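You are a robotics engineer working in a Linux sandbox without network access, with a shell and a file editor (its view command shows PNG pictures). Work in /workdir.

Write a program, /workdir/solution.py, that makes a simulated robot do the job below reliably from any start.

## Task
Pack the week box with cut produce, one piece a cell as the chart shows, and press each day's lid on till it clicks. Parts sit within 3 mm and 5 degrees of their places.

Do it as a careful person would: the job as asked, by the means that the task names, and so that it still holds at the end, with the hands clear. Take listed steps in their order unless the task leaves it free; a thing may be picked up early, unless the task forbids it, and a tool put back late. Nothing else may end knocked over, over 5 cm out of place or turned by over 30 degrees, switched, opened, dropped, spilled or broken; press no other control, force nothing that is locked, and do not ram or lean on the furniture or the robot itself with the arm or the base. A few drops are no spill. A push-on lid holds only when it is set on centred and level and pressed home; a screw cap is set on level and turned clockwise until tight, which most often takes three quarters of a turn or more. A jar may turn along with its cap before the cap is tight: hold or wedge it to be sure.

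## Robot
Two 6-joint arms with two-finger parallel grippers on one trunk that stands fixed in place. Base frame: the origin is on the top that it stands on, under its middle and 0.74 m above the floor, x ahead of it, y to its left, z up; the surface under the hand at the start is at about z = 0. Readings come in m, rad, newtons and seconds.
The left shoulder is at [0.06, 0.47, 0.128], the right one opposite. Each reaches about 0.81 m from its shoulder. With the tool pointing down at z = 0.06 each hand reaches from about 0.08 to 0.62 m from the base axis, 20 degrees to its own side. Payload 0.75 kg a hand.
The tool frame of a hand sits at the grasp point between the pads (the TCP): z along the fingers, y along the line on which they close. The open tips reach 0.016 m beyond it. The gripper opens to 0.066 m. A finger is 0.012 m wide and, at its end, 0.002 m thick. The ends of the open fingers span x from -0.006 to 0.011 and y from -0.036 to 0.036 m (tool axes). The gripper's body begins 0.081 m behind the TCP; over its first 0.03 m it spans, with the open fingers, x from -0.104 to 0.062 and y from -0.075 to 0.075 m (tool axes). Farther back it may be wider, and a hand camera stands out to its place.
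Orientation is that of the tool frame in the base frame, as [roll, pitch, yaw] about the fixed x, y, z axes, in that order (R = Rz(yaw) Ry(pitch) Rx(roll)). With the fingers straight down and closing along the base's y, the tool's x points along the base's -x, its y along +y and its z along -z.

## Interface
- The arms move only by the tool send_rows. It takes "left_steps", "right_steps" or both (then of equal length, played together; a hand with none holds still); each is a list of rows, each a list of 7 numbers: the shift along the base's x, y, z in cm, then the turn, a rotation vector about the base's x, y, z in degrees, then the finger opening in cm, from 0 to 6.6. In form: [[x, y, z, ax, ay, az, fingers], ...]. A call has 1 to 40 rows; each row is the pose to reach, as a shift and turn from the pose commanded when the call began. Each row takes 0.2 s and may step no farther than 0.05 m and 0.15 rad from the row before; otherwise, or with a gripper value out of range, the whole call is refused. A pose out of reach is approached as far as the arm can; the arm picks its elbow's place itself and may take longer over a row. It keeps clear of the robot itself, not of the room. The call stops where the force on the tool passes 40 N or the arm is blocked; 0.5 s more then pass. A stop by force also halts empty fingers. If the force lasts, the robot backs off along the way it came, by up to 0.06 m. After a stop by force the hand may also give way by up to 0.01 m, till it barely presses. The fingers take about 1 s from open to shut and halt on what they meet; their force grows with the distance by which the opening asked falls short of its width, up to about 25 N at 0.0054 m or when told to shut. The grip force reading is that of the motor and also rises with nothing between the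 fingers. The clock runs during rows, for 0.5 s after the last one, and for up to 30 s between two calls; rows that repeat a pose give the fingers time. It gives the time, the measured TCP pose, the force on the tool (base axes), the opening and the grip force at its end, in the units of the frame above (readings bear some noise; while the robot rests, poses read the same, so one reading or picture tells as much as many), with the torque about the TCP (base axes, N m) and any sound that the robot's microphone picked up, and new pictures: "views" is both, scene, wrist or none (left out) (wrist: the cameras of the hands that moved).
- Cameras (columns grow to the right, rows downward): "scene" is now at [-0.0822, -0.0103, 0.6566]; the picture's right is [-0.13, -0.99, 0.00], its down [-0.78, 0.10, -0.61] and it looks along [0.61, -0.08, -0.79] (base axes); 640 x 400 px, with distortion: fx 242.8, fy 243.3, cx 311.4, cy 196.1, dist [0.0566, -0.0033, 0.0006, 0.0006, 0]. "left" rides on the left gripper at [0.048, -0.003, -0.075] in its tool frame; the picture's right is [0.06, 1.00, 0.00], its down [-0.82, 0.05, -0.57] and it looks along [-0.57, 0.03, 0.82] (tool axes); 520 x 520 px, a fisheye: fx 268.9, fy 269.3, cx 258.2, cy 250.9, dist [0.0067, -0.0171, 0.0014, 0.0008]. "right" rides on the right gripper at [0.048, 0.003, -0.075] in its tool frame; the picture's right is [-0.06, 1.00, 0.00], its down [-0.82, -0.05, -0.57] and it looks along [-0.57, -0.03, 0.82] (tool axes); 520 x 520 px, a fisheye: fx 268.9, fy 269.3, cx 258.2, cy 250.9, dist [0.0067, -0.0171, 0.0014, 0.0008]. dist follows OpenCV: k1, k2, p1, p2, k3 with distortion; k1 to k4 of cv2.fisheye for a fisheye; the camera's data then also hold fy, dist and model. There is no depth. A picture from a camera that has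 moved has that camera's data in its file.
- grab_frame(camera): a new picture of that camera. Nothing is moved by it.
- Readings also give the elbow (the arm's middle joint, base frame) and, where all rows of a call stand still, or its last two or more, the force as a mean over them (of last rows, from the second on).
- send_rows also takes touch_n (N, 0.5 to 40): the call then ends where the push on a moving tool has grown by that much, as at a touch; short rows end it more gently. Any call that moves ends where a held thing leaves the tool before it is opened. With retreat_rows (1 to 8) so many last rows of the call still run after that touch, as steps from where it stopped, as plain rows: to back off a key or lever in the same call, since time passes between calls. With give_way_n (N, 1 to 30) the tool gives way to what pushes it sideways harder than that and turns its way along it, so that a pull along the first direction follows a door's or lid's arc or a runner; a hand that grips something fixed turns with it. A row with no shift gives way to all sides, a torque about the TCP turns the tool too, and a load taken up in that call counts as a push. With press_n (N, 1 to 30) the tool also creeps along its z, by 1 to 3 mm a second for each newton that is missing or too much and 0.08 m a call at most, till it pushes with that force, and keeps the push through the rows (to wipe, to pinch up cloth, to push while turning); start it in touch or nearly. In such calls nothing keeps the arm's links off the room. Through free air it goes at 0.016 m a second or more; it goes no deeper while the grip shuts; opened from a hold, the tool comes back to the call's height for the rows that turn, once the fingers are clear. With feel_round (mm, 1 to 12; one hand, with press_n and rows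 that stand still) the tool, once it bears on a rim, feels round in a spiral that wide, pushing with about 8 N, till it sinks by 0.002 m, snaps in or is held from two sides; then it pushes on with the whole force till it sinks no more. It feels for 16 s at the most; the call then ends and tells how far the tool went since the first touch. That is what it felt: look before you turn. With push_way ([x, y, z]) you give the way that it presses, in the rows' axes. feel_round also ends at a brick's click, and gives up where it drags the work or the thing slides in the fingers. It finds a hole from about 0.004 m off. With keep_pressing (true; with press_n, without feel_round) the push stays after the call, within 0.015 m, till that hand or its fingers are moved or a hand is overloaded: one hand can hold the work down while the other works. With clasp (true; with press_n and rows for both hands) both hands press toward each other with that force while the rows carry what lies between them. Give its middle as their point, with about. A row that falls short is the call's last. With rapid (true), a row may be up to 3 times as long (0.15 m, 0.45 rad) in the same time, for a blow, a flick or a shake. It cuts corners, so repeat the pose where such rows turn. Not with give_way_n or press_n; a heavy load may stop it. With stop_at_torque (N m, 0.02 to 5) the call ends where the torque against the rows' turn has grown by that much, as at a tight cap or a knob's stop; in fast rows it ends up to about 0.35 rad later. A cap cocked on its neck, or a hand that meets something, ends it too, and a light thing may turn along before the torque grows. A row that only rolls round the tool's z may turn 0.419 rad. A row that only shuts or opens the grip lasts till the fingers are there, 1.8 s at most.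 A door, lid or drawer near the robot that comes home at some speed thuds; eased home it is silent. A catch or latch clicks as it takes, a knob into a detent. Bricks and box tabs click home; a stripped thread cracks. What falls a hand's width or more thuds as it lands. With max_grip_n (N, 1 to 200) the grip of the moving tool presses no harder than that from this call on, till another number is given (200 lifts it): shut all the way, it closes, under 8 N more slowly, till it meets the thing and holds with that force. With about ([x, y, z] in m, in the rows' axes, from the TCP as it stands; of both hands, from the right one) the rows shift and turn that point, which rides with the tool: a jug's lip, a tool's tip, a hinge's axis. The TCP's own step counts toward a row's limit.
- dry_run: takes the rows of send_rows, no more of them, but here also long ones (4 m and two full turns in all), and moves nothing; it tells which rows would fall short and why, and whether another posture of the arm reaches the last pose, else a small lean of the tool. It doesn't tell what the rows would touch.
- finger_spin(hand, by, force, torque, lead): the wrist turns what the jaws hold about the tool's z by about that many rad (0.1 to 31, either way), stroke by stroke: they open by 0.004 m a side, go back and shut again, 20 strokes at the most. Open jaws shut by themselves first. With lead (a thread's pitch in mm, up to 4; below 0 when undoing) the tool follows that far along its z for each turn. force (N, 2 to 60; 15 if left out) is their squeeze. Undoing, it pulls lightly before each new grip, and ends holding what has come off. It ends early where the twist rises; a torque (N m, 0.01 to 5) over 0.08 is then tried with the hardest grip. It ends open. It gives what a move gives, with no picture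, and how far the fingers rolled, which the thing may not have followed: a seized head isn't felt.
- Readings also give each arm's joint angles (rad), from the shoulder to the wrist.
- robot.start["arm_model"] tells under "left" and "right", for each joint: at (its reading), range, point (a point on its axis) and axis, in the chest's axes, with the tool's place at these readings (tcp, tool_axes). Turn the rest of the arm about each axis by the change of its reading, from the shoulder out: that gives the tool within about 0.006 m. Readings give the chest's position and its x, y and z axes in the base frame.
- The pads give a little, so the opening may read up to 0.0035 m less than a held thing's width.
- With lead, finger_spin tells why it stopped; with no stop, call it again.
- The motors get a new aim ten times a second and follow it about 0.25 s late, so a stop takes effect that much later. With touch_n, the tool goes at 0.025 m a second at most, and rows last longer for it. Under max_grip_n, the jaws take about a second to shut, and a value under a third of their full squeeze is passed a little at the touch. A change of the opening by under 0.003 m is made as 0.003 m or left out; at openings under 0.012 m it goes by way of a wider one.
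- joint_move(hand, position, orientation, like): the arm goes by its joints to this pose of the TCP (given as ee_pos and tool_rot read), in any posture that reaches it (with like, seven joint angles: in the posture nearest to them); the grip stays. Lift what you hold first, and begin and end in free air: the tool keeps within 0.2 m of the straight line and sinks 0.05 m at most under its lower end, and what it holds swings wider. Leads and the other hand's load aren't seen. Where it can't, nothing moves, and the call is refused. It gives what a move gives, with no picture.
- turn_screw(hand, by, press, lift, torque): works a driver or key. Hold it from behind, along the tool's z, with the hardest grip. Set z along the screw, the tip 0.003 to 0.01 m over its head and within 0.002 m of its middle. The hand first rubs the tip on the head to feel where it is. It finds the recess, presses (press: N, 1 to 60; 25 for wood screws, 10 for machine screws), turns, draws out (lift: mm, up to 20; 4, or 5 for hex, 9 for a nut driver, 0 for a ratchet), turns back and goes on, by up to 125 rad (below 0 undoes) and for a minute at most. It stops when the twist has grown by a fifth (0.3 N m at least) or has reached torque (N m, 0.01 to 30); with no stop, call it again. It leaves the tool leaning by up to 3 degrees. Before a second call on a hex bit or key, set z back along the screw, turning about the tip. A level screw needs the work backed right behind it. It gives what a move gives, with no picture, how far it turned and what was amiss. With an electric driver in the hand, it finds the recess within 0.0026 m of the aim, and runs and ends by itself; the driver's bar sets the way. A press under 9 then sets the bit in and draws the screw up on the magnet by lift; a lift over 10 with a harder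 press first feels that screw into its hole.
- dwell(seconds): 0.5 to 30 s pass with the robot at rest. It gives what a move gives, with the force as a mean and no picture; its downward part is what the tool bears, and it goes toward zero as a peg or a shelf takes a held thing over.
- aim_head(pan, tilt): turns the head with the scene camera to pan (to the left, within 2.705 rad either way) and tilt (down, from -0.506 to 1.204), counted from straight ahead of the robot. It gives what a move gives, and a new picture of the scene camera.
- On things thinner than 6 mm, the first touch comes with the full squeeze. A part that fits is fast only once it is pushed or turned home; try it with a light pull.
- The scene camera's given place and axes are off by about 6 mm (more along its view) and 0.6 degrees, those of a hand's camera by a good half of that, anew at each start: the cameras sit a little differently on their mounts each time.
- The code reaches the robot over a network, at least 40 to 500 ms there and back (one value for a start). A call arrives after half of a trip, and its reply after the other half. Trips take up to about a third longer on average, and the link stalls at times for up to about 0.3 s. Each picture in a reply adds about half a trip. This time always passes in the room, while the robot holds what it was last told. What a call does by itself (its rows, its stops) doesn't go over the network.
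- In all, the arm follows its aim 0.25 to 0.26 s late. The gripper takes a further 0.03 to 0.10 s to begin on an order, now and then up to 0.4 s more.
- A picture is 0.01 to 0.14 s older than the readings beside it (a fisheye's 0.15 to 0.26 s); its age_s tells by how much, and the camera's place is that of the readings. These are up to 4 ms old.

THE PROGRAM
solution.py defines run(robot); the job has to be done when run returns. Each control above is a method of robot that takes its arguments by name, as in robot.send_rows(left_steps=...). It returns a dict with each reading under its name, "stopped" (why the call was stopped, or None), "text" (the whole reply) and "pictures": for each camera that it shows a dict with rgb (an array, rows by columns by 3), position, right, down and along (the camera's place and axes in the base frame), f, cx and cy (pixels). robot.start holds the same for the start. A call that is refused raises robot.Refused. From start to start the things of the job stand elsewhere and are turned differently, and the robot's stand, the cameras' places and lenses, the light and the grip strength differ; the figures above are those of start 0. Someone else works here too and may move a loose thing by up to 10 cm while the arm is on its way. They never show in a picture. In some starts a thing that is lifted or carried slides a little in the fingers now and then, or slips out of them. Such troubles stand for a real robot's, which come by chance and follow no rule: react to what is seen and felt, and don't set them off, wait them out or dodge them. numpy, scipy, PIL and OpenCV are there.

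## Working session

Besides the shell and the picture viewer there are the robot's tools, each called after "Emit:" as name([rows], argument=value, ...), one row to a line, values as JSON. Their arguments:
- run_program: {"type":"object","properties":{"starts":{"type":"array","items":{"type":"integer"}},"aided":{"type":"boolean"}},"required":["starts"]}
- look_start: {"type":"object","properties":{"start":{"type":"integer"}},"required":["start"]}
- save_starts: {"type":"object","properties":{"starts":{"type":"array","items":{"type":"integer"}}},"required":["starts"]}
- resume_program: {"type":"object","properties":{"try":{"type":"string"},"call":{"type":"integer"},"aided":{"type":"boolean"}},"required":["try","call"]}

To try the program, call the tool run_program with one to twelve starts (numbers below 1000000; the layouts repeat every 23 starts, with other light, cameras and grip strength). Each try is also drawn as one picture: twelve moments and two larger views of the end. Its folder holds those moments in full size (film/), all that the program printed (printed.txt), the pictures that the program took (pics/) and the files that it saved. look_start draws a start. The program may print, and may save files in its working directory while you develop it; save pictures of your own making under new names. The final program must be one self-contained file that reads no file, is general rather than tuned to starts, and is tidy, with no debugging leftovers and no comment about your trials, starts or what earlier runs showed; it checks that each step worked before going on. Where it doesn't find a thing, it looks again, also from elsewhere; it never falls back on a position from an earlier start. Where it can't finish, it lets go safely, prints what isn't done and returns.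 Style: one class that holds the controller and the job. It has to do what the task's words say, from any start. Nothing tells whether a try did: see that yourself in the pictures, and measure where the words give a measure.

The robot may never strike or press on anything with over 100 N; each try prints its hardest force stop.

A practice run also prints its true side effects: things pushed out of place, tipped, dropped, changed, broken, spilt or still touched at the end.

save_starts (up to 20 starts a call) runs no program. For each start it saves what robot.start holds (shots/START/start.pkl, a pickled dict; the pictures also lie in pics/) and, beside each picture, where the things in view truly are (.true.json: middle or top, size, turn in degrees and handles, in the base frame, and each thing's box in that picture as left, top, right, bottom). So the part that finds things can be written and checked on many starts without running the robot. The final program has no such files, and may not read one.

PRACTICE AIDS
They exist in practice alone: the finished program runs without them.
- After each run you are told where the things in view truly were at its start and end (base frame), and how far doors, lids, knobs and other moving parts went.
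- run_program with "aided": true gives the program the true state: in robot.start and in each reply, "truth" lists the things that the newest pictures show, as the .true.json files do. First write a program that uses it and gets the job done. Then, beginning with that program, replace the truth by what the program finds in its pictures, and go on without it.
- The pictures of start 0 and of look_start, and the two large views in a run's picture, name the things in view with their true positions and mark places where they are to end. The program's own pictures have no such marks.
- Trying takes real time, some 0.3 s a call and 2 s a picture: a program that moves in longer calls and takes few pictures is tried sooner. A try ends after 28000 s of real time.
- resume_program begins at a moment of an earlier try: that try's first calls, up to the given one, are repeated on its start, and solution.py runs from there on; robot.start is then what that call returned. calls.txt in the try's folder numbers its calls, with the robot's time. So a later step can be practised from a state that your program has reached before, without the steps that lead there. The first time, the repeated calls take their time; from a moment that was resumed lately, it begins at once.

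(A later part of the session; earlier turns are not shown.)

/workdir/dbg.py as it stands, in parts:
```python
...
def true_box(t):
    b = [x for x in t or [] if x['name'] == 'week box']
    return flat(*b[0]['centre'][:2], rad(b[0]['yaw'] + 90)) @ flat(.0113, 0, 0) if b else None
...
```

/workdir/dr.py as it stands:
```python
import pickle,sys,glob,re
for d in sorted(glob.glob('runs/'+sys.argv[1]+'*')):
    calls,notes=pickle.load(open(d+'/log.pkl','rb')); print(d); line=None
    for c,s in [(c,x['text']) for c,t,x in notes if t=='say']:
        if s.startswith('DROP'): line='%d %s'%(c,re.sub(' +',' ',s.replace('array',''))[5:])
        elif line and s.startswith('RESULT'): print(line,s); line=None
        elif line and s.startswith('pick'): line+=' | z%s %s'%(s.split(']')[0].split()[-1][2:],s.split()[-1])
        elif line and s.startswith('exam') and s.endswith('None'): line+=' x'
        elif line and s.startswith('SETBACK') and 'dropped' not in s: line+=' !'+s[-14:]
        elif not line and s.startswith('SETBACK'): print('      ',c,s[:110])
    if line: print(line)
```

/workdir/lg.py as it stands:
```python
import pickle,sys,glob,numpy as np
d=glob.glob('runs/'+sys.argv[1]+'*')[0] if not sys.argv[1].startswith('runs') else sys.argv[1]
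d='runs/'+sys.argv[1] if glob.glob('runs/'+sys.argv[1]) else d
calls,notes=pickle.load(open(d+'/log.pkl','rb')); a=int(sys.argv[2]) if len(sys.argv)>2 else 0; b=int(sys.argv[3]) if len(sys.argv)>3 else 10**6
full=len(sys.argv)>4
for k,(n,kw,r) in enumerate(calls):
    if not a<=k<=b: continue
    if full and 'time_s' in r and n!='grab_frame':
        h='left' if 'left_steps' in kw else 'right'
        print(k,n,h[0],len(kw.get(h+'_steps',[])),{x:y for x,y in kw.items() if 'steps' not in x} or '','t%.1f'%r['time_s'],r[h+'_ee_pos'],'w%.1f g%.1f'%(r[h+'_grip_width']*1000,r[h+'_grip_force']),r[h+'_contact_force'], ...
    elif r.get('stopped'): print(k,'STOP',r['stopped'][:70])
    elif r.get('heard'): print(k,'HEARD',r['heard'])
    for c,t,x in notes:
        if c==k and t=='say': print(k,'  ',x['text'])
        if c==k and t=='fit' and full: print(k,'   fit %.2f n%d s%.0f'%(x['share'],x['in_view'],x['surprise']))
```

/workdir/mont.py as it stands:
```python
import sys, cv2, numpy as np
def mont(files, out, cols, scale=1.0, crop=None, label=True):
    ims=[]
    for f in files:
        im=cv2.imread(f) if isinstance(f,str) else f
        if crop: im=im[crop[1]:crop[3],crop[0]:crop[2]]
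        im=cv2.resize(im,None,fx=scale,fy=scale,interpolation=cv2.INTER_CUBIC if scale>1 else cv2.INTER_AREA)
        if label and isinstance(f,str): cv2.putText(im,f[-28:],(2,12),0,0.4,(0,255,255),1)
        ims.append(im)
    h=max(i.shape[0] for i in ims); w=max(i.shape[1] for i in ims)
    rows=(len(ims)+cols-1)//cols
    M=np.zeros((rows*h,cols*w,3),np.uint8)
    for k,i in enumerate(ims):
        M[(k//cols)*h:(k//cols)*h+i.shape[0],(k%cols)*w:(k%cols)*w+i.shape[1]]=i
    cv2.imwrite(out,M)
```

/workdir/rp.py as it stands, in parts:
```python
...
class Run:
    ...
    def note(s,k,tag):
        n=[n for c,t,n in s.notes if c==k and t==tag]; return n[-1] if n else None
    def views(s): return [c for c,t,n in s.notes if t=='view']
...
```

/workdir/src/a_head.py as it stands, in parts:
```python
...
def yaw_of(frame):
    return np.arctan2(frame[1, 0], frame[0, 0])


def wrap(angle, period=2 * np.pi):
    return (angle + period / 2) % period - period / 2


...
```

```bash
cd /workdir && cat dbg.py rp.py build.py ed.py; cat vf.py
```

```text
# ================= practice only
import pickle as _pickle, time as _time, traceback as _tb
class Recorder:
    def __init__(s, robot):
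        s._r = robot; s.start = robot.start; s.Refused = robot.Refused; s.calls = [('start', {}, s._lean(robot.start))]; s.notes = []
        s.truth = robot.start.get('truth')
    def _lean(s, r):
        if not isinstance(r, dict): return r
        r = dict(r)
        if r.get('pictures'): r['pictures'] = {k: {a: b for a, b in p.items() if a != 'rgb'} for k, p in r['pictures'].items()}
        return r
    def __getattr__(s, name):
        f = getattr(s._r, name)
        def call(**kw):
            r = f(**kw); s.calls.append((name, kw, s._lean(r)))
            if isinstance(r, dict) and r.get('truth'): s.truth = r['truth']
            return r
        return call
    def note(s, tag, **kw): s.notes.append((len(s.calls) - 1, tag, kw))
    def dump(s): _pickle.dump((s.calls, s.notes), open('log.pkl', 'wb'))
def true_box(t):
    b = [x for x in t or [] if x['name'] == 'week box']
    return flat(*b[0]['centre'][:2], rad(b[0]['yaw'] + 90)) @ flat(.0113, 0, 0) if b else None
class Logged(WeekBoxJob):
    def hand_view(self, hand):
        v = super().hand_view(hand); v.call = len(self.robot.calls) - 1
        self.robot.note('view', hand=hand, frame=v.frame, mount=v.mount, width=self.width(hand), where=self.where(hand), load=self.arms[hand].load, box=self.box, white=v.white)
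        return v
    def keep_fit(self, view, fit):
        super().keep_fit(view, fit); view.fit = fit
        self.robot.note('fit', hand=view.hand, frame=view.frame, state=self.state.copy(), doubt=self.doubt.copy(), share=fit.share, in_view=fit.visible, surprise=fit.surprise)
    def say(self, *a):
        self.robot.note('say', text=' '.join(str(x) for x in a))
    def true_near(self, kind, place):
        T = [t for t in self.robot.truth or [] if t['name'].startswith(kind)]
        return min(T, key=lambda t: np.linalg.norm(np.array(t['centre'][:2]) - place[:2])) if T else None
    def shape_no(self, p): return [i for i, s in enumerate(SHAPES) if s is p.shape][0]
    def snapshot(self):
        self.robot.note('state', pieces=[(self.shape_no(p), p.frame.copy(), p.score) for p in self.pieces], packed=set(self.packed), closed=set(self.closed), tray=self.tray, card=self.card, lids=dict(self.lids), chart=dict(self.chart), state=self.state.copy(), doubt=self.doubt.copy(), lost_at=self.lost_at, right_edge=self.right_edge, phantoms=list(self.phantoms), failed=list(self.failed), arms=_pickle.loads(_pickle.dumps(self.arms)))
    def free_hands(self):
        super().free_hands(); self.snapshot()
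    def vs_truth(self, seen):
        t = self.true_near(seen.kind, seen.frame[:3, 3])
        if t is None: return 'no truth'
        self.robot.note('vs', kind=seen.kind, shape=self.shape_no(seen), frame=seen.frame, score=seen.score, truth=t, box=self.box, tbox=true_box(self.robot.truth), examined=seen.is_examined)
        tb = true_box(self.robot.truth); c = np.array(t['centre'])
        return 'true %.0f t%d' % (1000 * np.linalg.norm(c[:2] - seen.frame[:2, 3]), t['tilt'])
    def look_at_piece(self, grasp):
        n = len(self.robot.calls); seen = super().look_at_piece(grasp); hand, piece = grasp.hand, grasp.piece
        if len(self.robot.calls) - n < 6 and seen: self.say('look', hand, piece.kind, '%s %.2f off %.0f' % ('' if seen.shape.usual else '*%d' % self.shape_no(seen), seen.score, 1000 * distance(seen.frame, piece.frame)), self.vs_truth(seen))
        return seen
    def anchor(self, hand):
        a = self.where(hand); n = len(self.robot.calls); super().anchor(hand); self.robot.note('anchor', hand=hand, moved=difference(self.where(hand), a), done=len(self.robot.calls) > n, force=self.reading[hand + '_contact_force'], stopped=self.reading.get('stopped'))
    def examine(self, hand, piece):
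        seen = super().examine(hand, piece)
        self.say('exam', piece.kind, '%d %.2f' % (self.shape_no(piece), piece.score), piece.frame[:3, 3].round(3), '>', seen and '%d %.2f z%.0f %s' % (self.shape_no(seen), seen.score, 1000 * seen.frame[2, 3], self.vs_truth(seen))); return seen
    def send(self, hand, commands, **o):
        ok = super().send(hand, commands, **o); a = self.arms[hand]
        self.robot.note('sent', hand=hand, command=a.command.copy(), adrift=not ok, guarded=bool(o), load=a.load is not None, bias=a.bias.copy(), slack=a.slack.copy(), commands=[c.copy() for c in commands[-4:]]); return ok
    def lower(self, hand, goal, beyond=0.0):
        left = super().lower(hand, goal, beyond); self.robot.note('lower', left=left, hand=hand); return left
    def presence(self, hand, piece):
        s = super().presence(hand, piece); self.say('presence %s %.2f' % (piece.kind, s)); return s
    def pick(self, grasp):
        self.say('pick', grasp.hand, grasp.piece.kind, grasp.goal[:3, 3].round(3), 'h%.0f t%.0f' % (np.degrees(wrap(yaw_of(grasp.goal) + np.pi)), np.degrees(grasp.tilt)), 'c%.1f' % grasp.cost)
        super().pick(grasp); self.say('held %.1f hang %.1f' % (grasp.held * 1000, grasp.hang * 1000))
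    def check_cell(self, hand, cell):
        self.say('cell', cell); super().check_cell(hand, cell); self.robot.note('cell', cell=cell, kind=self.chart[cell])
    def remember(self, found):
        before = list(self.pieces); super().remember(found)
        if self.packed or len(before) > 10: self.say('found', [(p.kind, self.shape_no(p), p.frame[:3, 3].round(3).tolist(), round(float(p.score), 2)) for p in self.pieces if not any(distance(p.frame, b.frame) < .01 for b in before)], 'missing', self.missing())
    def spot_lid(self, day, around, *a):
        ok = super().spot_lid(day, around, *a); self.say('spot', day, ok and (1000 * difference(self.lids[day], around)).round(0))
        if ok: self.robot.note('held', lid=self.lids[day])
        return ok
    def carry_lid(self, grasp, held):
        self.robot.note('held', lid=self.where('right') @ held); super().carry_lid(grasp, held)
    def aim_lid(self, grasp, follow):
        goal, seen = super().aim_lid(grasp, follow); self.say('aim', grasp.day, seen, (1000 * difference(goal, self.where('right'))).round(1), 'slid', (1000 * difference(grasp.grip @ inverse(goal) @ self.seat(grasp.day), np.eye(4))).round(0)); return goal, seen
    def persist(self, tries, step, *a):
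        def wrapped(*a):
            try: step(*a)
            except Setback as s: self.say('SETBACK', s); raise
        super().persist(tries, wrapped, *a)
def debug_run(robot, body, cls=Logged):
    np.set_printoptions(suppress=True, linewidth=200)
    R = Recorder(robot); j = cls(R)
    try: body(j)
    except Exception as e: print(_tb.format_exc()[-500:])
    finally: R.dump(); print(len(j.packed), len(j.closed), j.reading['time_s'], len(R.calls))
import pickle, glob, sys, os, numpy as np, cv2, time, json
from mont import mont
np.set_printoptions(suppress=True,linewidth=200,precision=4)
def source(): return ''.join(open(p).read() for p in sorted(glob.glob('/workdir/src/[a-y]_*.py')))
exec(source()); exec(open('/workdir/dbg.py').read())
class Run:
    def __init__(s,d):
        s.d=d if os.path.isdir(d) else sorted(glob.glob('/workdir/runs/'+d+'*'))[0]; s.calls,s.notes=pickle.load(open(s.d+'/log.pkl','rb'))
        nums=sorted({int(os.path.basename(f).split('_')[0]) for f in glob.glob(s.d+'/pics/*.png')}); ks=[k for k,c in enumerate(s.calls) if isinstance(c[2],dict) and c[2].get('pictures')]
        if len(nums)!=len(ks): print('picture count',len(nums),len(ks))
        s.num=dict(zip(ks,nums))
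    def reply(s,k):
        r=dict(s.calls[k][2])
        if r.get('pictures'):
            r['pictures']={c:dict(p,rgb=cv2.imread(f'{s.d}/pics/{s.num[k]:03d}_{c}.png')[...,::-1].copy()) for c,p in r['pictures'].items()}
        return r
    def reading(s,k):
        while 'time_s' not in s.calls[k][2]: k-=1
        return s.calls[k][2]
    def note(s,k,tag):
        n=[n for c,t,n in s.notes if c==k and t==tag]; return n[-1] if n else None
    def views(s): return [c for c,t,n in s.notes if t=='view']
    def job(s,k=0,cls=None):
        """a job object as it stood at call k"""
        R=SimpleNamespace(start=s.reply(0),calls=[],note=lambda *a,**k:None); j=(cls or WeekBoxJob)(R); s.seek(j,k)
        f=[n for c,t,n in s.notes if c<k and t=='fit']
        if f: j.state=f[-1]['state'].copy(); j.doubt=f[-1]['doubt'].copy() if 'doubt' in f[-1] else j.doubt
        return j
    def seek(s,j,k):
        j.reading=s.reading(k); j.robot.grab_frame=lambda camera: s.reply(k)
    def view(s,k):
        n=s.note(k,'view'); j=s.job(k); j.arms[n['hand']].load=n['load']; v=j.hand_view(n['hand']); v.frame=(s.note(k,'fit') or n)['frame']; v.mount=n['mount']; v.call=k; v.white=n.get('white',v.white); return v
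    def truth(s,k):
        return s.calls[k][2].get('truth')
def draw(v,items,scale=2,mask=False):
    im=v.rgb[...,::-1].copy()
    if mask: im=(im*(0.5+0.5*v.mask[...,None])).astype(np.uint8)
    im=cv2.resize(im,None,fx=scale,fy=scale,interpolation=cv2.INTER_CUBIC)
    for P,col in items:
        for p in project(v,np.asarray(P).reshape(-1,3)):
            cv2.circle(im,(int((p[0]+.5)*scale*8-4),int((p[1]+.5)*scale*8-4)),6,col,-1,cv2.LINE_AA,3)
    return im
import sys,glob
parts=sorted(glob.glob('src/[a-y]_*.py'))
text=''.join(open(p).read() for p in parts)
if len(sys.argv)>1: text+=open('dbg.py').read()+open(sys.argv[1]).read()
else: text+=open('src/z_run.py').read()
open('solution.py','w').write(text)
compile(text,'solution.py','exec')
def sub(path, old, new):
    path='/workdir/'+path; s=open(path).read(); assert s.count(old)==1,(path,s.count(old),old); open(path,'w').write(s.replace(old,new))
def between(path, start, end, new):
    path='/workdir/'+path; s=open(path).read(); a=s.index(start); b=s.index(end,a) if end else len(s); open(path,'w').write(s[:a]+new+s[b:])
# for unaided runs: the last hand pictures of the cells before the lids
import sys,glob,os,json,re,cv2,numpy as np
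from mont import mont
out=[]
num=lambda f:int(os.path.basename(f).split('_')[0])
for d in sorted(glob.glob('runs/%s*'%sys.argv[1])):
    if len(sys.argv)>2 and d.split('start')[1] not in sys.argv[2:]: continue
    fs=sorted(glob.glob(d+'/pics/*_right.png'),key=num)
    ll=max(num(f) for f in glob.glob(d+'/pics/*_left.png'))
    fs=[f for f in fs if num(f)>ll]
    P=[np.array(json.load(open(f[:-4]+'.json'))['position']) for f in fs]
    # the first lid: three looks in a row from nearly one place, sinking
    k=next(i for i in range(len(fs)-2) if P[i][2]>P[i+1][2]+.02>P[i+2][2]+.035 and np.linalg.norm((P[i+1]-P[i+2])[:2])<.03 and P[i+2][2]<.155)
    out+=[fs[max(k-1,0)],fs[k+3]]
mont(out,'/tmp/vf.png',4,0.9,(40,0,480,330))
```

```bash
cd /workdir && cat > t90.py <<'E'
from rp import *
R=Run('038_start2'); last=None
for k,(n,kw,r) in enumerate(R.calls):
    t=r.get('truth') if isinstance(r,dict) else None
    b=true_box(t)
    if b is not None:
        v=np.r_[b[:2,3],np.degrees(yaw_of(b))]
        if last is None or np.abs((v-last)*[1000,1000,1]).max()>3: print(k,n,v); last=v
    if isinstance(r,dict) and r.get('stopped') and 'as much' not in r['stopped']: print(k,'STOP',r['stopped'][:100])
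E
python3 t90.py
```

```text
0 start [ 0.2593 -0.1612  4.    ]
622 send_rows [ 0.2593 -0.165   5.    ]
625 send_rows [ 0.2679 -0.179  38.    ]
627 send_rows [ 0.1526 -0.1357 66.    ]
627 STOP stopped in row 10 (right hand): the arm was blocked (hand on something outside); the commanded pose 
628 joint_move [ 0.1784 -0.1246 67.    ]
641 send_rows [ 0.194  -0.1425 69.    ]
651 STOP stopped in row 6 (right hand): the force on the tool passed its limit at 56 N (the readings are from
664 send_rows [ 0.1833 -0.1452 73.    ]
678 STOP stopped in row 10 (right hand): the force on the tool passed its limit at 40 N (the readings are fro
693 STOP stopped in row 2 (right hand): the force on the tool passed its limit at 43 N (the readings are from
785 STOP stopped in row 2 (right hand): the force on the tool passed its limit at 52 N (the readings are from
790 STOP stopped in row 4 (right hand): the force on the tool passed its limit at 52 N (the readings are from
795 STOP stopped in row 4 (right hand): the force on the tool passed its limit at 50 N (the readings are from
800 STOP stopped in row 4 (right hand): the force on the tool passed its limit at 40 N (the readings are from
```

```bash
cd /workdir && python3 lg.py 038_start2 590 630 f | cut -c1-260
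```

```text
590    fit 0.92 n320 s0
590    exam apple 2 0.65 [ 0.1   -0.085  0.   ] > 2 0.61 z0 true 2 t166
591 send_rows r 30  t1627.7 [0.0661, -0.1071, 0.0922] w65.9 g0.1 [0.8, -1.5, -2.8]  
592    fit 0.74 n544 s2
592    look right apple *2 0.59 off 1 true 2 t166
592    pick right apple [ 0.1   -0.085  0.008] h-140 t-20 c11.8
593 send_rows r 40  t1638.5 [0.0804, -0.0957, 0.0485] w65.9 g0.1 [0.5, 1.6, 2.8]  
594 send_rows r 3  t1640.0 [0.0802, -0.0938, 0.0485] w65.9 g0.1 [-0.4, 5.4, -2.3]  
595 send_rows r 4  t1641.5 [0.0821, -0.0953, 0.0503] w65.9 g0.1 [-0.4, 4.7, -2.1]  
596 send_rows r 4  t1643.0 [0.0813, -0.0974, 0.048] w65.9 g0.0 [0.3, -1.3, -2.8]  
597    presence apple 0.49
598 send_rows r 9 {'touch_n': 15} t1646.2 [0.0903, -0.0902, 0.0186] w65.9 g0.1 [-0.3, 2.5, -1.6]  
599 send_rows r 8 {'max_grip_n': 15} t1649.3 [0.0905, -0.0889, 0.0194] w47.4 g14.3 [0.4, 2.2, -0.4]  
600 send_rows r 9  t1651.8 [0.0743, -0.1004, 0.0979] w47.4 g14.2 [-0.4, 2.2, 1.1]  
600    held 47.4 hang 7.5
601 send_rows r 40  t1655.5 [0.0802, -0.0917, 0.0963] w47.4 g14.1 [0.5, -9.7, -1.6]  
602 joint_move r 0 {'hand': 'right', 'position': [0.08032175055648551, -0.08891654634299147, 0.10297128640256473], 'orientation': [-3.1072917634401818, -0.17457597970258965, -0.4109254390252346], 'like': [1.609, 0.188, 0.0, 1.791, -0.185, 1.234, -1.058]} t1656
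603 send_rows r 16  t1660.2 [0.0882, -0.0883, 0.0973] w47.4 g14.0 [-1.0, 5.8, 0.6]  
604 send_rows r 4  t1661.7 [0.0887, -0.0913, 0.0735] w47.4 g14.2 [0.1, -3.2, -1.2]  
605 send_rows r 13 {'touch_n': 15} t1665.6 [0.0906, -0.0888, 0.019] w47.4 g13.8 [-0.1, -2.2, 0.0]  
606 send_rows r 5  t1667.5 [0.0906, -0.0887, 0.0191] w64.3 g0.1 [0.3, -0.3, -0.5]  
607 send_rows r 10  t1670.2 [0.0709, -0.1046, 0.113] w64.3 g0.0 [-0.8, 3.4, 0.7]  
607    SETBACK the right hand fell short
608 send_rows r 5  t1673.3 [0.0691, -0.1077, 0.0885] w64.3 g0.0 [0.8, -2.4, -3.1]  
609    fit 0.97 n280 s1
609    look right apple *2 0.51 off 1 true 1 t166
609    pick right apple [ 0.101 -0.085  0.008] h35 t24 c9.9
610 send_rows r 40  t1683.8 [0.0841, -0.0936, 0.0502] w64.3 g0.0 [-1.0, 1.2, 3.6]  
611 send_rows r 3  t1685.1 [0.0845, -0.0941, 0.0493] w64.3 g0.2 [0.4, -4.2, -2.3]  
612    presence apple 0.59
613 send_rows r 9 {'touch_n': 15} t1688.4 [0.095, -0.0859, 0.0213] w64.3 g0.1 [-0.3, -2.6, -2.4]  
614 send_rows r 8 {'max_grip_n': 15} t1691.2 [0.095, -0.0851, 0.0219] w47.7 g13.5 [-0.1, -1.0, -0.1]  
615 send_rows r 9  t1693.8 [0.0754, -0.097, 0.1013] w47.7 g13.0 [1.6, -0.9, -1.1]  
615    held 47.7 hang 8.5
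616 send_rows r 40  t1702.7 [0.317, -0.2231, 0.1002] w47.7 g13.2 [-4.0, -3.8, -0.9]  
617 send_rows r 1  t1703.6 [0.3169, -0.2229, 0.1003] w47.7 g13.2 [0.4, 1.0, -2.1]  
618    fit 0.93 n298 s5
619 send_rows r 4  t1705.4 [0.3175, -0.2229, 0.0922] w47.7 g12.4 [0.3, 0.1, -0.1]  
620 send_rows r 7 {'touch_n': 15} t1707.9 [0.3178, -0.2244, 0.0714] w47.7 g12.9 [1.0, 0.0, -0.9]  
621 send_rows r 5  t1714.3 [0.3179, -0.2242, 0.0717] w49.0 g0.1 [0.2, -0.4, -1.0]  
622 send_rows r 6  t1716.2 [0.3123, -0.2238, 0.1085] w50.6 g0.0 [-0.1, 0.1, -7.0]  
622    cell (3, 2)
623 send_rows r 4  t1722.5 [0.3128, -0.2234, 0.1095] w50.9 g0.0 [-1.9, 1.0, -6.7]  
625 send_rows r 14  t1726.9 [0.3458, -0.1975, 0.1258] w53.4 g0.0 [-2.5, -1.3, -5.0]  
626    SETBACK the apple isn't seen in its cell
627 send_rows r 13  t1730.4 [0.2226, -0.1255, 0.1644] w57.6 g0.0 [8.8, 1.6, 3.3] stopped in row 10 (right hand): the arm was blocked (hand on something outside); the commanded pose is now the measured one 
628 joint_move r 0 {'hand': 'right', 'position': [0.22515440593451233, -0.12418657584118561, 0.17419814024645103], 'orientation': [-3.0807121489855613, 0.025934301224151746, -1.9918902307491098], 'like': [1.161, 0.091, 0.0, 1.672, -0.061, 1.381, 0.026]} t1731.
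628    SETBACK stopped in row 10 (right hand): the arm was blocked (hand on something outside)
629 send_rows r 8  t1733.6 [0.0976, -0.0782, 0.1766] w65.6 g0.1 [0.3, -0.3, -0.6]  
```

```bash
cd /workdir && python3 dr.py 038 | cut -c1-200; cat > t91.py <<'E'
from rp import *
import sys
R=Run(sys.argv[1]); a,b=int(sys.argv[2]),int(sys.argv[3]); fs=[]
for k in R.views():
    if a<=k<=b:
        n=R.note(k,'view'); w=n['where']; print(k,n['hand'],w[:3,3].round(3),'h%.0f'%np.degrees(wrap(yaw_of(w)+np.pi)))
        fs.append(f"{R.d}/pics/{R.num[k]:03d}_{n['hand']}.png")
mont(fs,'/tmp/m.png',4,0.7)
E
python3 t91.py 038_start2 262 272; cat mont.py
```

```text
runs/038_start1003
       99 SETBACK stopped in row 15 (left hand): the held thing left the tool
140 cell apple (1, 1) [-0.002 0.118] (([-0.008, 0.123, 0.05 ]), 16) | z058 c29.4 !ft the fingers | z058 c29.0 !e is 0 mm wide | z058 c32.1 !e is 0 mm wide | z058 c35.1 ! left the tool RESULT lost
       232 SETBACK stopped in row 7 (left hand): the held thing left the tool
253 cell carrot (1, 2) [0.061 0.146] (([0.073, 0.127, 0.037]), 171) RESULT lost
       286 SETBACK stopped in row 6 (right hand): the held thing left the tool
309 lane cucumber (2, 0) [-0.155 0.123] (([-0.192, 0.129, 0.019]), 78) | z018 c9.6 RESULT ok 1
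360 cell kale (2, 1) [-0.085 0.005] (([-0.051, -0.006, 0.056]), 110) | z062 c11.6 ! left the tool | z062 c14.5 ! left the tool | z062 c13.3 ! left the tool | z062 c14.4 ! left the tool RESULT lost
461 lane pineapple (2, 2) [-0.155 0.105] (([-0.177, 0.109, 0.021]), 0) x x x x x x RESULT lost
571 lane kale (3, 0) [-0.108 -0.056] (([-0.107, -0.056, 0.079]), 0) | z067 c0.0 RESULT ok 1
622 cell carrot (3, 1) [-0.084 -0.061] (([-0.074, -0.059, 0.062]), 89) | z065 c0.0 RESULT ok 1
683 cell apple (3, 2) [-0.036 -0.067] (([-0.056, -0.079, 0.038]), 61) | z058 c29.1 !e is 0 mm wide | z058 c32.1 !e is 0 mm wide | z058 c35.1 !e is 0 mm wide | z058 c32.8 !e is 0 mm wide RESULT lost
784 lane carrot (4, 0) [-0.155 0.016] (([-0.156, 0.02 , 0.015]), 0) x | z008 c1.0 RESULT ok 3
856 cell pineapple (4, 1) [-0.041 -0.132] (([-0.061, -0.142, 0.043]), 119) | z067 c5.5 !e is 0 mm wide | z062 c6.3 !e is 0 mm wide | z062 c9.2 ! left the tool | z071 c9.7 !e is 0 mm wide RESULT lost
951 lane cucumber (4, 2) [-0.149 -0.087] (([-0.16 , -0.079, 0.02 ]), 0) | z019 c0.2
runs/038_start1004
95 lane pineapple (1, 0) [-0.155 0.132] (([-0.164, 0.119, 0.021]), 0) | z022 c9.5 RESULT ok 1
132 cell apple (1, 1) [-0.002 0.118] (([-0.005, 0.132, 0.051]), 16) | z058 c24.8 ! left the tool RESULT lost
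172 cell carrot (1, 2) [0.061 0.12 ] (([0.075, 0.135, 0.041]), 37) RESULT lost
193 lane cucumber (2, 0) [-0.155 0.174] (([-0.158, 0.177, 0.02 ]), 0) | z019 c0.0 RESULT ok 1
243 cell kale (2, 1) [-0.041 0. ] (([-0.053, 0.01 , 0.058]), 73) | z062 c7.1 RESULT ok 1
293 cell pineapple (2, 2) [0.012 0. ] (([-0.011, 0.005, 0.054]), 21) | z062 c6.4 RESULT ok 1
342 lane kale (3, 0) [-0.108 -0.056] (([-0.103, -0.053, 0.079]), 0) | z067 c0.0 RESULT ok 1
392 lane carrot (3, 1) [-0.155 0.063] (([-0.151, 0.066, 0.015]), 12) | z008 c1.8 RESULT ok 1
446 cell apple (3, 2) [-0.085 -0.061] (([-0.049, -0.079, 0.034]), 46) RESULT lost
504 lane carrot (4, 0) [-0.155 -0.043] (([-0.15 , -0.042, 0.015]), 0) | z008 c1.1 RESULT ok 1
554 cell pineapple (4, 1) [-0.084 -0.127] (([-0.056, -0.124, 0.052]), 91) | z062 c6.2 ! is 25 mm wide | z057 c29.5 ! left the tool | z062 c17.0 !e is 0 mm wide | z062 c9.3 !ft the fingers RESULT lost
646 lane cucumber (4, 2) [-0.155 0.044] (([-0.165, 0.039, 0.02 ]), 0) | z019 c0.2
runs/038_start1008
94 lane pineapple (1, 0) [-0.132 0.081] (([-0.141, 0.084, 0.017]), 82) | z018 c8.9 RESULT ok 1
       130 SETBACK stopped in row 3 (right hand): the held thing left the tool
153 lane apple (1, 1) [-0.155 0.143] (([-0.186, 0.166, 0.013]), 59) RESULT lost
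205 cell carrot (1, 2) [0.061 0.146] (([0.053, 0.137, 0.051]), 23) | z059 c25.8 !t is 0 mm wide | z059 c28.8 !t is 0 mm wide | z059 c29.8 ! left the tool | z059 c32.9 !t is 0 mm wide RESULT lost
284 lane cucumber (2, 0) [-0.155 0.123] (([-0.168, 0.118, 0.02 ]), 0) | z019 c0.4 RESULT ok 1
333 cell kale (2, 1) [-0.061 0. ] (([-0.072, -0.004, 0.055]), 45) | z062 c11.4 RESULT ok 1
382 cell pineapple (2, 2) [-0.037 0. ] (([-0.07 , -0.007, 0.053]), 97) | z062 c6.0 RESULT ok 1
432 lane kale (3, 0) [-0.155 -0.046] (([-0.137, -0.073, 0.016]), 98) | z013 c7.3 RESULT ok 1
484 cell carrot (3, 1) [-0.061 -0.066] (([-0.046, -0.069, 0.038]), 47) | z059 c25.9 !t is 0 mm wide | z059 c28.9 !t is 0 mm wide | z059 c31.9 !t is 0 mm wide | z059 c32.7 !t is 0 mm wide RESULT lost
577 lane apple (3, 2) [-0.155 0.2 ] (([-0.161, 0.213, 0.014]), 0) | z c3.6 RESULT ok 1
633 lane carrot (4, 0) [-0.155 0.122] (([-0.157, 0.123, 0.015]), 12) | z008 c8.8 RESULT ok 1
682 cell pineapple (4, 1) [-0.061 -0.132] (([-0.055, -0.128, 0.051]), 28) | z062 c6.1 RESULT ok 1
731 cell cucumber (4, 2) [ 0.012 -0.132] (([ 0.005, -0.14 , 0.065]), 44) | z066 c0.0
runs/038_start2
107 lane pineapple (1, 0) [-0.143 0.154] (([-0.151, 0.136, 0.021]), 0) | z022 c12.5 RESULT ok 1
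150 cell apple (1, 1) [-0.001 0.145] (([-0.006, 0.124, 0.049]), 16) | z058 c29.2 ! is 13 mm wide x RESULT lost
210 cell carrot (1, 2) [0.061 0.146] (([0.072, 0.143, 0.051]), 92) | z012 c1.9 RESULT ok 1
262 lane cucumber (2, 0) [-0.138 0.179] (([-0.149, 0.186, 0.02 ]), 0) x x x x x x x x x x RESULT lost
399 cell kale (2, 1) [-0.085 0.005] (([-0.05 , -0.005, 0.023]), 119) RESULT lost
433 lane pineapple (2, 2) [-0.155 0.046] (([-0.153, 0.029, 0.021]), 0) | z022 c8.6 RESULT ok 1
481 lane kale (3, 0) [-0.143 0.172] (([-0.158, 0.117, 0.015]), 109) | z013 c1.3 RESULT ok 1
515 lane carrot (3, 1) [-0.149 0.113] (([-0.152, 0.099, 0.022]), 94) | z012 c0.3 | z025 c0.6 RESULT ok 2
581 lane apple (3, 2) [-0.149 0.145] (([-0.151, 0.091, 0.011]), 166) | z008 c11.8 !and fell short | z008 c9.9 !en in its cell !thing outside) x x | z014 c0.2 !fter the stop) RESULT lost
666 lane carrot (4, 0) [-0.149 0.07 ] (([-0.134, 0.042, 0.018]), 162) | z008 c19.3 !fter the stop) | z008 c21.1 !fter the stop) | z008 c12.7 !und the carrot | z008 c27.1 !und the carrot RESULT lost
767 cell pineapple (4, 1) [-0.061 -0.132] (([-0.07 , -0.127, 0.021]), 0) x | z022 c8.7 !fter the stop) | z022 c8.7 !fter the stop) | z022 c8.7 !fter the stop) | z022 c8.7 !fter the stop) RESULT lost
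829 lane cucumber (4, 2) [-0.143 0.173] (([-0.15 , 0.189, 0.02 ]), 0) x x x x x x x x RESULT lost
runs/038_start9
107 lane pineapple (1, 0) [-0.155 0.086] (([-0.148, 0.092, 0.021]), 0) | z022 c8.3 RESULT ok 1
142 cell apple (1, 1) [-0.085 0.071] (([-0.073, 0.063, 0.066]), 32) | z063 c8.5 RESULT ok 1
177 cell carrot (1, 2) [-0.037 0.066] (([-0.045, 0.062, 0.065]), 19) | z057 c5.5 RESULT ok 1
214 lane cucumber (2, 0) [-0.155 0.123] (([-0.155, 0.122, 0.02 ]), 0) | z019 c0.2 RESULT ok 1
261 lane kale (2, 1) [-0.155 0.123] (([-0.152, 0.119, 0.019]), 0) | z013 c9.6 RESULT ok 1
297 cell pineapple (2, 2) [-0.012 0. ] (([0.017, 0.007, 0.044]), 38) | z057 c26.5 ! left the tool | z057 c29.4 ! left the tool | z057 c30.5 ! is 14 mm wide | z057 c32.5 ! left the tool RESULT lost
392 lane kale (3, 0) [-0.131 -0.051] (([-0.153, -0.028, 0.015]), 109) | z013 c8.1 RESULT ok 1
428 cell carrot (3, 1) [-0.061 -0.066] (([-0.064, -0.081, 0.045]), 41) | z066 c10.9 !t is 0 mm wide | z066 c13.9 !t is 0 mm wide | z066 c16.9 !t is 0 mm wide | z066 c18.7 !t is 0 mm wide RESULT lost
522 lane apple (3, 2) [-0.155 0.063] (([-0.134, 0.057, 0.014]), 116) x x x x !t where it was | z008 c13.1 RESULT ok 3
619 lane carrot (4, 0) [-0.155 -0.112] (([-0.152, -0.12 , 0.015]), 11) | z008 c0.1 RESULT ok 1
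669 cell pineapple (4, 1) [-0.041 -0.132] (([-0.06 , -0.145, 0.043]), 120) | z062 c6.5 !e is 0 mm wide | z062 c6.1 !e is 0 mm wide | z062 c9.4 !e is 0 mm wide | z071 c11.8 !e is 0 mm wide RESULT lost
761 lane cucumber (4, 2) [-0.108 -0.122] (([-0.103, -0.13 , 0.08 ]), 0)
262 right [0.105 0.011 0.099] h82
265 left [0.086 0.12  0.158] h-85
267 left [0.103 0.096 0.099] h-156
269 left [0.085 0.12  0.102] h-86
271 left [0.072 0.094 0.101] h-16
import sys, cv2, numpy as np
def mont(files, out, cols, scale=1.0, crop=None, label=True):
    ims=[]
    for f in files:
        im=cv2.imread(f) if isinstance(f,str) else f
        if crop: im=im[crop[1]:crop[3],crop[0]:crop[2]]
        im=cv2.resize(im,None,fx=scale,fy=scale,interpolation=cv2.INTER_CUBIC if scale>1 else cv2.INTER_AREA)
        if label and isinstance(f,str): cv2.putText(im,f[-28:],(2,12),0,0.4,(0,255,255),1)
        ims.append(im)
    h=max(i.shape[0] for i in ims); w=max(i.shape[1] for i in ims)
    rows=(len(ims)+cols-1)//cols
    M=np.zeros((rows*h,cols*w,3),np.uint8)
    for k,i in enumerate(ims):
        M[(k//cols)*h:(k//cols)*h+i.shape[0],(k%cols)*w:(k%cols)*w+i.shape[1]]=i
    cv2.imwrite(out,M)
```

View /tmp/m.png

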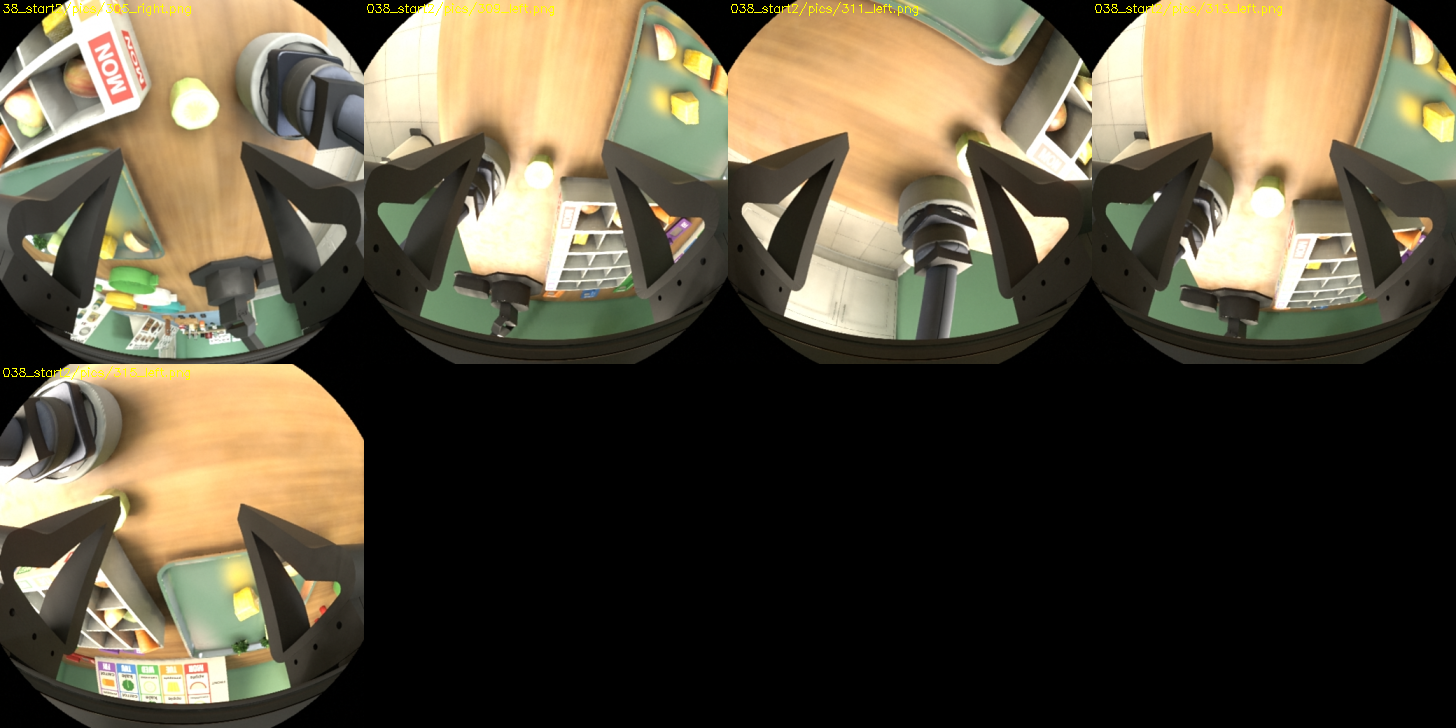

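```bash
cd /workdir && cat sl.py; cat lane.py; ls runs | sed 's/_.*//' | uniq -c | tr '\n' ' '; python3 sl.py 2>&1 | tail -70 | cut -c1-200
```

```text
import pickle,glob,sys,numpy as np
from solution import *
n=0
for f in sorted(glob.glob('runs/*/log.pkl')):
    try: calls,notes=pickle.load(open(f,'rb'))
    except Exception as e: continue
    box=None; boxes={i:kw['box'] for i,t,kw in notes if t=='view' and 'box' in kw}
    says=[(i,kw['text']) for i,t,kw in notes if t=='say']
    picks=sum(s.startswith('held') for i,s in says); n+=picks
    for i,(name,kw,r) in enumerate(calls):
        if i in boxes: box=boxes[i]
        if isinstance(r,dict) and r.get('stopped') and 'left the tool' in r['stopped']:
            hand='left' if 'left hand' in r['stopped'] else 'right'
            p=np.array(r[hand+'_ee_pos'])
            last=[s for k,s in says if k<=i and s.startswith(('pick','aim','spot'))][-1:]
            q=apply(inverse(box),p) if box is not None else p
            print(f.split('/')[1],i,picks,hand,r['stopped'][11:17],q.round(3),'OVERBOX' if inside(q,BOX_OUTLINE) else '',last[0][:22] if last else '')
print(n)
from rp import *
r=Run('037_start1004'); j=r.job(635); j.state[:24]=0
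import collections
for name,(bx,by,yaw) in {'2':(.248,-.162,4),'9':(.334,-.258,3),'19':(.26,-.145,-5),'22':(.308,-.143,11),'14':(.292,-.148,9),'1':(.323,-.142,-8),'6':(.343,-.16,-2)}.items():
    b=flat(bx,by,rad(yaw))@flat(.0113,0,0); j.state[24:]=(*b[:2,3],rad(yaw)); print('layout',name)
    for hand,days,start in (('right',(1,2,3,4),(.22,.1)),('left',(1,2),(.3,.2))):
      for day in days:
        worst=[]
        for row in range(3):
          for tilt in rad([0,12,24]):
            cell=(day,row); cost,inner=j.way_into(cell,hand,tilt,SHAPES[8].held)
            if cost==np.inf:
                if hand=='right' and day>1: worst.append(('none',row,round(np.degrees(tilt))))
                continue
            here=hand_pose((*start,.1),j.bearing(hand,np.array(start))[0],tilt); j.where=lambda h: here
            above=at_height(j.cell_frame(cell)@inner,.1); g=SimpleNamespace(hand=hand,tilt=tilt)
            way=j.way_to(cell,g,above); moved=[round(1000*max(distance(a,b) for a,b in zip(way,way[1:])))]; raw=[1,2] if hand=='right' or day>row else []
            pts=[w for a,b in zip(way,way[1:]) for w in waypoints(a,b,.01,.05)]
            bad=sum(j.posture(hand,w,margin=0) is None for w in pts)
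            P=apply(inverse(j.box),[w[:3,3] for w in pts]); other=(inside(P,BOX_CELLS)&(np.abs(P[:,1]-day_y(day))>.033)).sum() if len(raw)>1 else 0
            if max(moved)>45 or bad or other: worst.append((row,round(np.degrees(tilt)),moved,'bad',bad,'other',int(other)))
        if worst: print('  ',hand,day,worst)
      1 003       1 004       2 005       2 006       2 007       2 008      12 009       3 010       6 011       1 012       1 013       2 014       2 015       6 016       1 017       1 018       2 019       1 020      10 021       3 022       2 023       6 024       2 025       4 026       3 027       6 028       6 033       4 034      10 035      10 036       4 037       5 038 021_start57 369 23 right row 7  [-0.142  0.265  0.097]  pick right carrot [0.1
024_start54 56 4 left row 3  [-0.084  0.22   0.023]  pick left apple [0.237
026_start57 65 29 left row 8  [0.051 0.28  0.116]  pick left cucumber [0.
026_start57 201 29 left row 1  [-0.107  0.332  0.028]  pick left apple [0.202
026_start57 292 29 left row 9  [-0.068  0.299  0.112]  pick left cucumber [0.
026_start61 81 24 left row 6  [0.163 0.228 0.103]  pick left cucumber [0.
026_start61 490 24 left row 12 [-0.005  0.264  0.026]  pick left apple [0.265
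027_start53 245 30 right row 3  [-0.195  0.246  0.058]  pick right apple [0.14
027_start61 96 29 left row 6  [0.156 0.232 0.105]  pick left cucumber [0.
027_start61 188 29 left row 8  [0.052 0.264 0.12 ]  pick left pineapple [0
027_start61 460 29 right row 19 [ 0.061 -0.064  0.104] OVERBOX pick right apple [0.24
028_start65 199 23 left row 9  [-0.027  0.32   0.118]  pick left pineapple [0
028_start67 360 25 left row 9  [0.035 0.388 0.1  ]  pick left carrot [0.37
028_start68 94 24 left row 6  [0.039 0.251 0.113]  pick left pineapple [0
033_start75 378 25 right row 5  [-0.102  0.247  0.089]  pick right carrot [0.2
035_start136 170 26 right row 6  [-0.077  0.226  0.104]  pick right cucumber [0
035_start136 255 26 right row 7  [0.049 0.135 0.109] OVERBOX pick right pineapple [
035_start144 147 25 left row 1  [-0.113  0.333  0.021]  pick left apple [0.25 
035_start149 76 25 left row 10 [0.071 0.181 0.104]  pick left kale [0.422 
035_start149 421 25 left row 6  [0.043 0.42  0.109]  pick left cucumber [0.
037_start1003 169 24 right row 2  [-0.003  0.135  0.053] OVERBOX pick right apple [ 0.2
037_start1003 171 24 right row 6  [-0.003  0.137  0.107] OVERBOX pick right apple [ 0.2
037_start1003 203 24 right row 6  [-0.006  0.141  0.117] OVERBOX pick right apple [ 0.2
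037_start1003 243 24 right row 5  [0.012 0.131 0.105] OVERBOX pick right apple [ 0.2
037_start1003 483 24 right row 6  [-0.034  0.246  0.095]  pick right cucumber [0
037_start1003 695 24 right row 2  [-0.057 -0.067  0.062] OVERBOX pick right carrot [ 0.
037_start1003 858 24 right row 3  [-0.058 -0.068  0.098] OVERBOX pick right apple [ 0.2
037_start1003 894 24 right row 3  [-0.059 -0.064  0.1  ] OVERBOX pick right apple [ 0.2
037_start1003 1300 24 right row 4  [-0.055 -0.061  0.103] OVERBOX pick right apple [ 0.2
037_start1003 1341 24 right row 4  [-0.054 -0.065  0.102] OVERBOX pick right apple [ 0.2
037_start1003 1372 24 right row 3  [-0.059 -0.062  0.096] OVERBOX pick right apple [ 0.2
037_start1003 1403 24 right row 3  [-0.055 -0.064  0.097] OVERBOX pick right apple [ 0.2
037_start1003 1436 24 right row 3  [-0.055 -0.062  0.097] OVERBOX pick right apple [ 0.2
037_start1003 1467 24 right row 3  [-0.058 -0.062  0.094] OVERBOX pick right apple [ 0.2
037_start1003 1502 24 right row 4  [-0.058 -0.066  0.101] OVERBOX pick right apple [ 0.2
037_start1003 1535 24 right row 3  [-0.056 -0.063  0.095] OVERBOX pick right apple [ 0.2
037_start1003 1566 24 right row 2  [-0.06  -0.068  0.064] OVERBOX pick right apple [ 0.2
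037_start1003 1568 24 right row 3  [-0.06  -0.067  0.093] OVERBOX pick right apple [ 0.2
037_start1004 203 36 right row 3  [0.066 0.134 0.104] OVERBOX pick right carrot [ 0.
037_start1006 275 30 right row 1  [-0.058  0.085  0.083] OVERBOX pick right carrot [ 0.
037_start1006 301 30 right row 3  [-0.067  0.076  0.107] OVERBOX pick right carrot [ 0.
037_start1006 386 30 right row 1  [-0.069  0.077  0.089] OVERBOX pick right carrot [ 0.
037_start1006 431 30 right row 4  [-0.058  0.063  0.104] OVERBOX pick right carrot [ 0.
037_start1006 760 30 right row 2  [-0.058 -0.003  0.08 ] OVERBOX pick right pineapple [
037_start1006 868 30 right row 4  [-0.054 -0.005  0.11 ] OVERBOX pick right pineapple [
037_start1006 946 30 left row 9  [-0.066  0.367  0.116]  pick left pineapple [0
037_start1006 1700 30 right row 2  [-0.059 -0.001  0.079] OVERBOX pick right pineapple [
037_start1008 194 25 right row 2  [0.002 0.134 0.056] OVERBOX pick right apple [ 0.2
037_start1008 228 25 right row 4  [-0.008  0.141  0.105] OVERBOX pick right apple [ 0.2
037_start1008 311 25 right row 2  [-0.004  0.139  0.063] OVERBOX pick right apple [ 0.3
037_start1008 341 25 right row 4  [0.002 0.137 0.115] OVERBOX pick right apple [ 0.3
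037_start1008 451 25 right row 3  [-0.156  0.09   0.121]  pick right cucumber [0
037_start1008 708 25 right row 2  [0.005 0.009 0.08 ] OVERBOX pick right pineapple [
038_start1003 98 30 left row 15 [-0.134  0.21   0.114]  pick left pineapple [0
038_start1003 219 30 right row 1  [-0.008  0.128  0.076] OVERBOX pick right apple [ 0.2
038_start1003 231 30 left row 7  [0.096 0.271 0.104]  pick left carrot [0.36
038_start1003 285 30 right row 6  [-0.023  0.243  0.1  ]  pick right cucumber [0
038_start1003 376 30 right row 3  [-0.053  0.     0.097] OVERBOX pick right kale [ 0.25
038_start1003 394 30 right row 3  [-0.052  0.003  0.097] OVERBOX pick right kale [ 0.25
038_start1003 412 30 right row 3  [-0.05  -0.     0.099] OVERBOX pick right kale [ 0.25
038_start1003 431 30 right row 3  [-0.05   0.003  0.099] OVERBOX pick right kale [ 0.25
038_start1003 903 30 right row 4  [-0.061 -0.14   0.08 ] OVERBOX pick right pineapple [
038_start1004 150 31 right row 3  [-0.001  0.131  0.101] OVERBOX pick right apple [ 0.2
038_start1004 585 31 right row 3  [-0.052 -0.12   0.1  ] OVERBOX pick right pineapple [
038_start1008 129 32 right row 3  [-0.101  0.31   0.021]  pick right apple [0.20
038_start1008 253 32 right row 1  [0.045 0.143 0.078] OVERBOX pick right carrot [ 0.
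038_start9 312 30 right row 3  [0.015 0.01  0.098] OVERBOX pick right pineapple [
038_start9 330 30 right row 3  [0.015 0.01  0.099] OVERBOX pick right pineapple [
038_start9 364 30 right row 3  [0.016 0.01  0.097] OVERBOX pick right pineapple [
1473
```

```bash
cd /workdir && python3 lg.py 038_start1008 150 200 | cut -c1-200; python3 t91.py 038_start1008 153 172
```

```text
150    held 25.0 hang 6.1
153    DROP lane apple (1, 1) [-0.155  0.143] (array([-0.186,  0.166,  0.013]), 59)
153    SETBACK dropped
194    RESULT lost
197    look left carrot  0.72 off 3 true 1 t0
197    pick left carrot [0.327 0.105 0.012] h-70 t24 c1.7
199    presence carrot 0.67
153 right [0.127 0.008 0.085] h61
157 left [0.099 0.036 0.159] h-85
159 left [0.135 0.017 0.161] h-81
161 left [0.147 0.163 0.161] h-74
164 right [ 0.121 -0.133  0.16 ] h80
167 left [0.1   0.036 0.158] h-85
169 left [0.136 0.015 0.16 ] h-81
171 left [0.147 0.165 0.161] h-74
```

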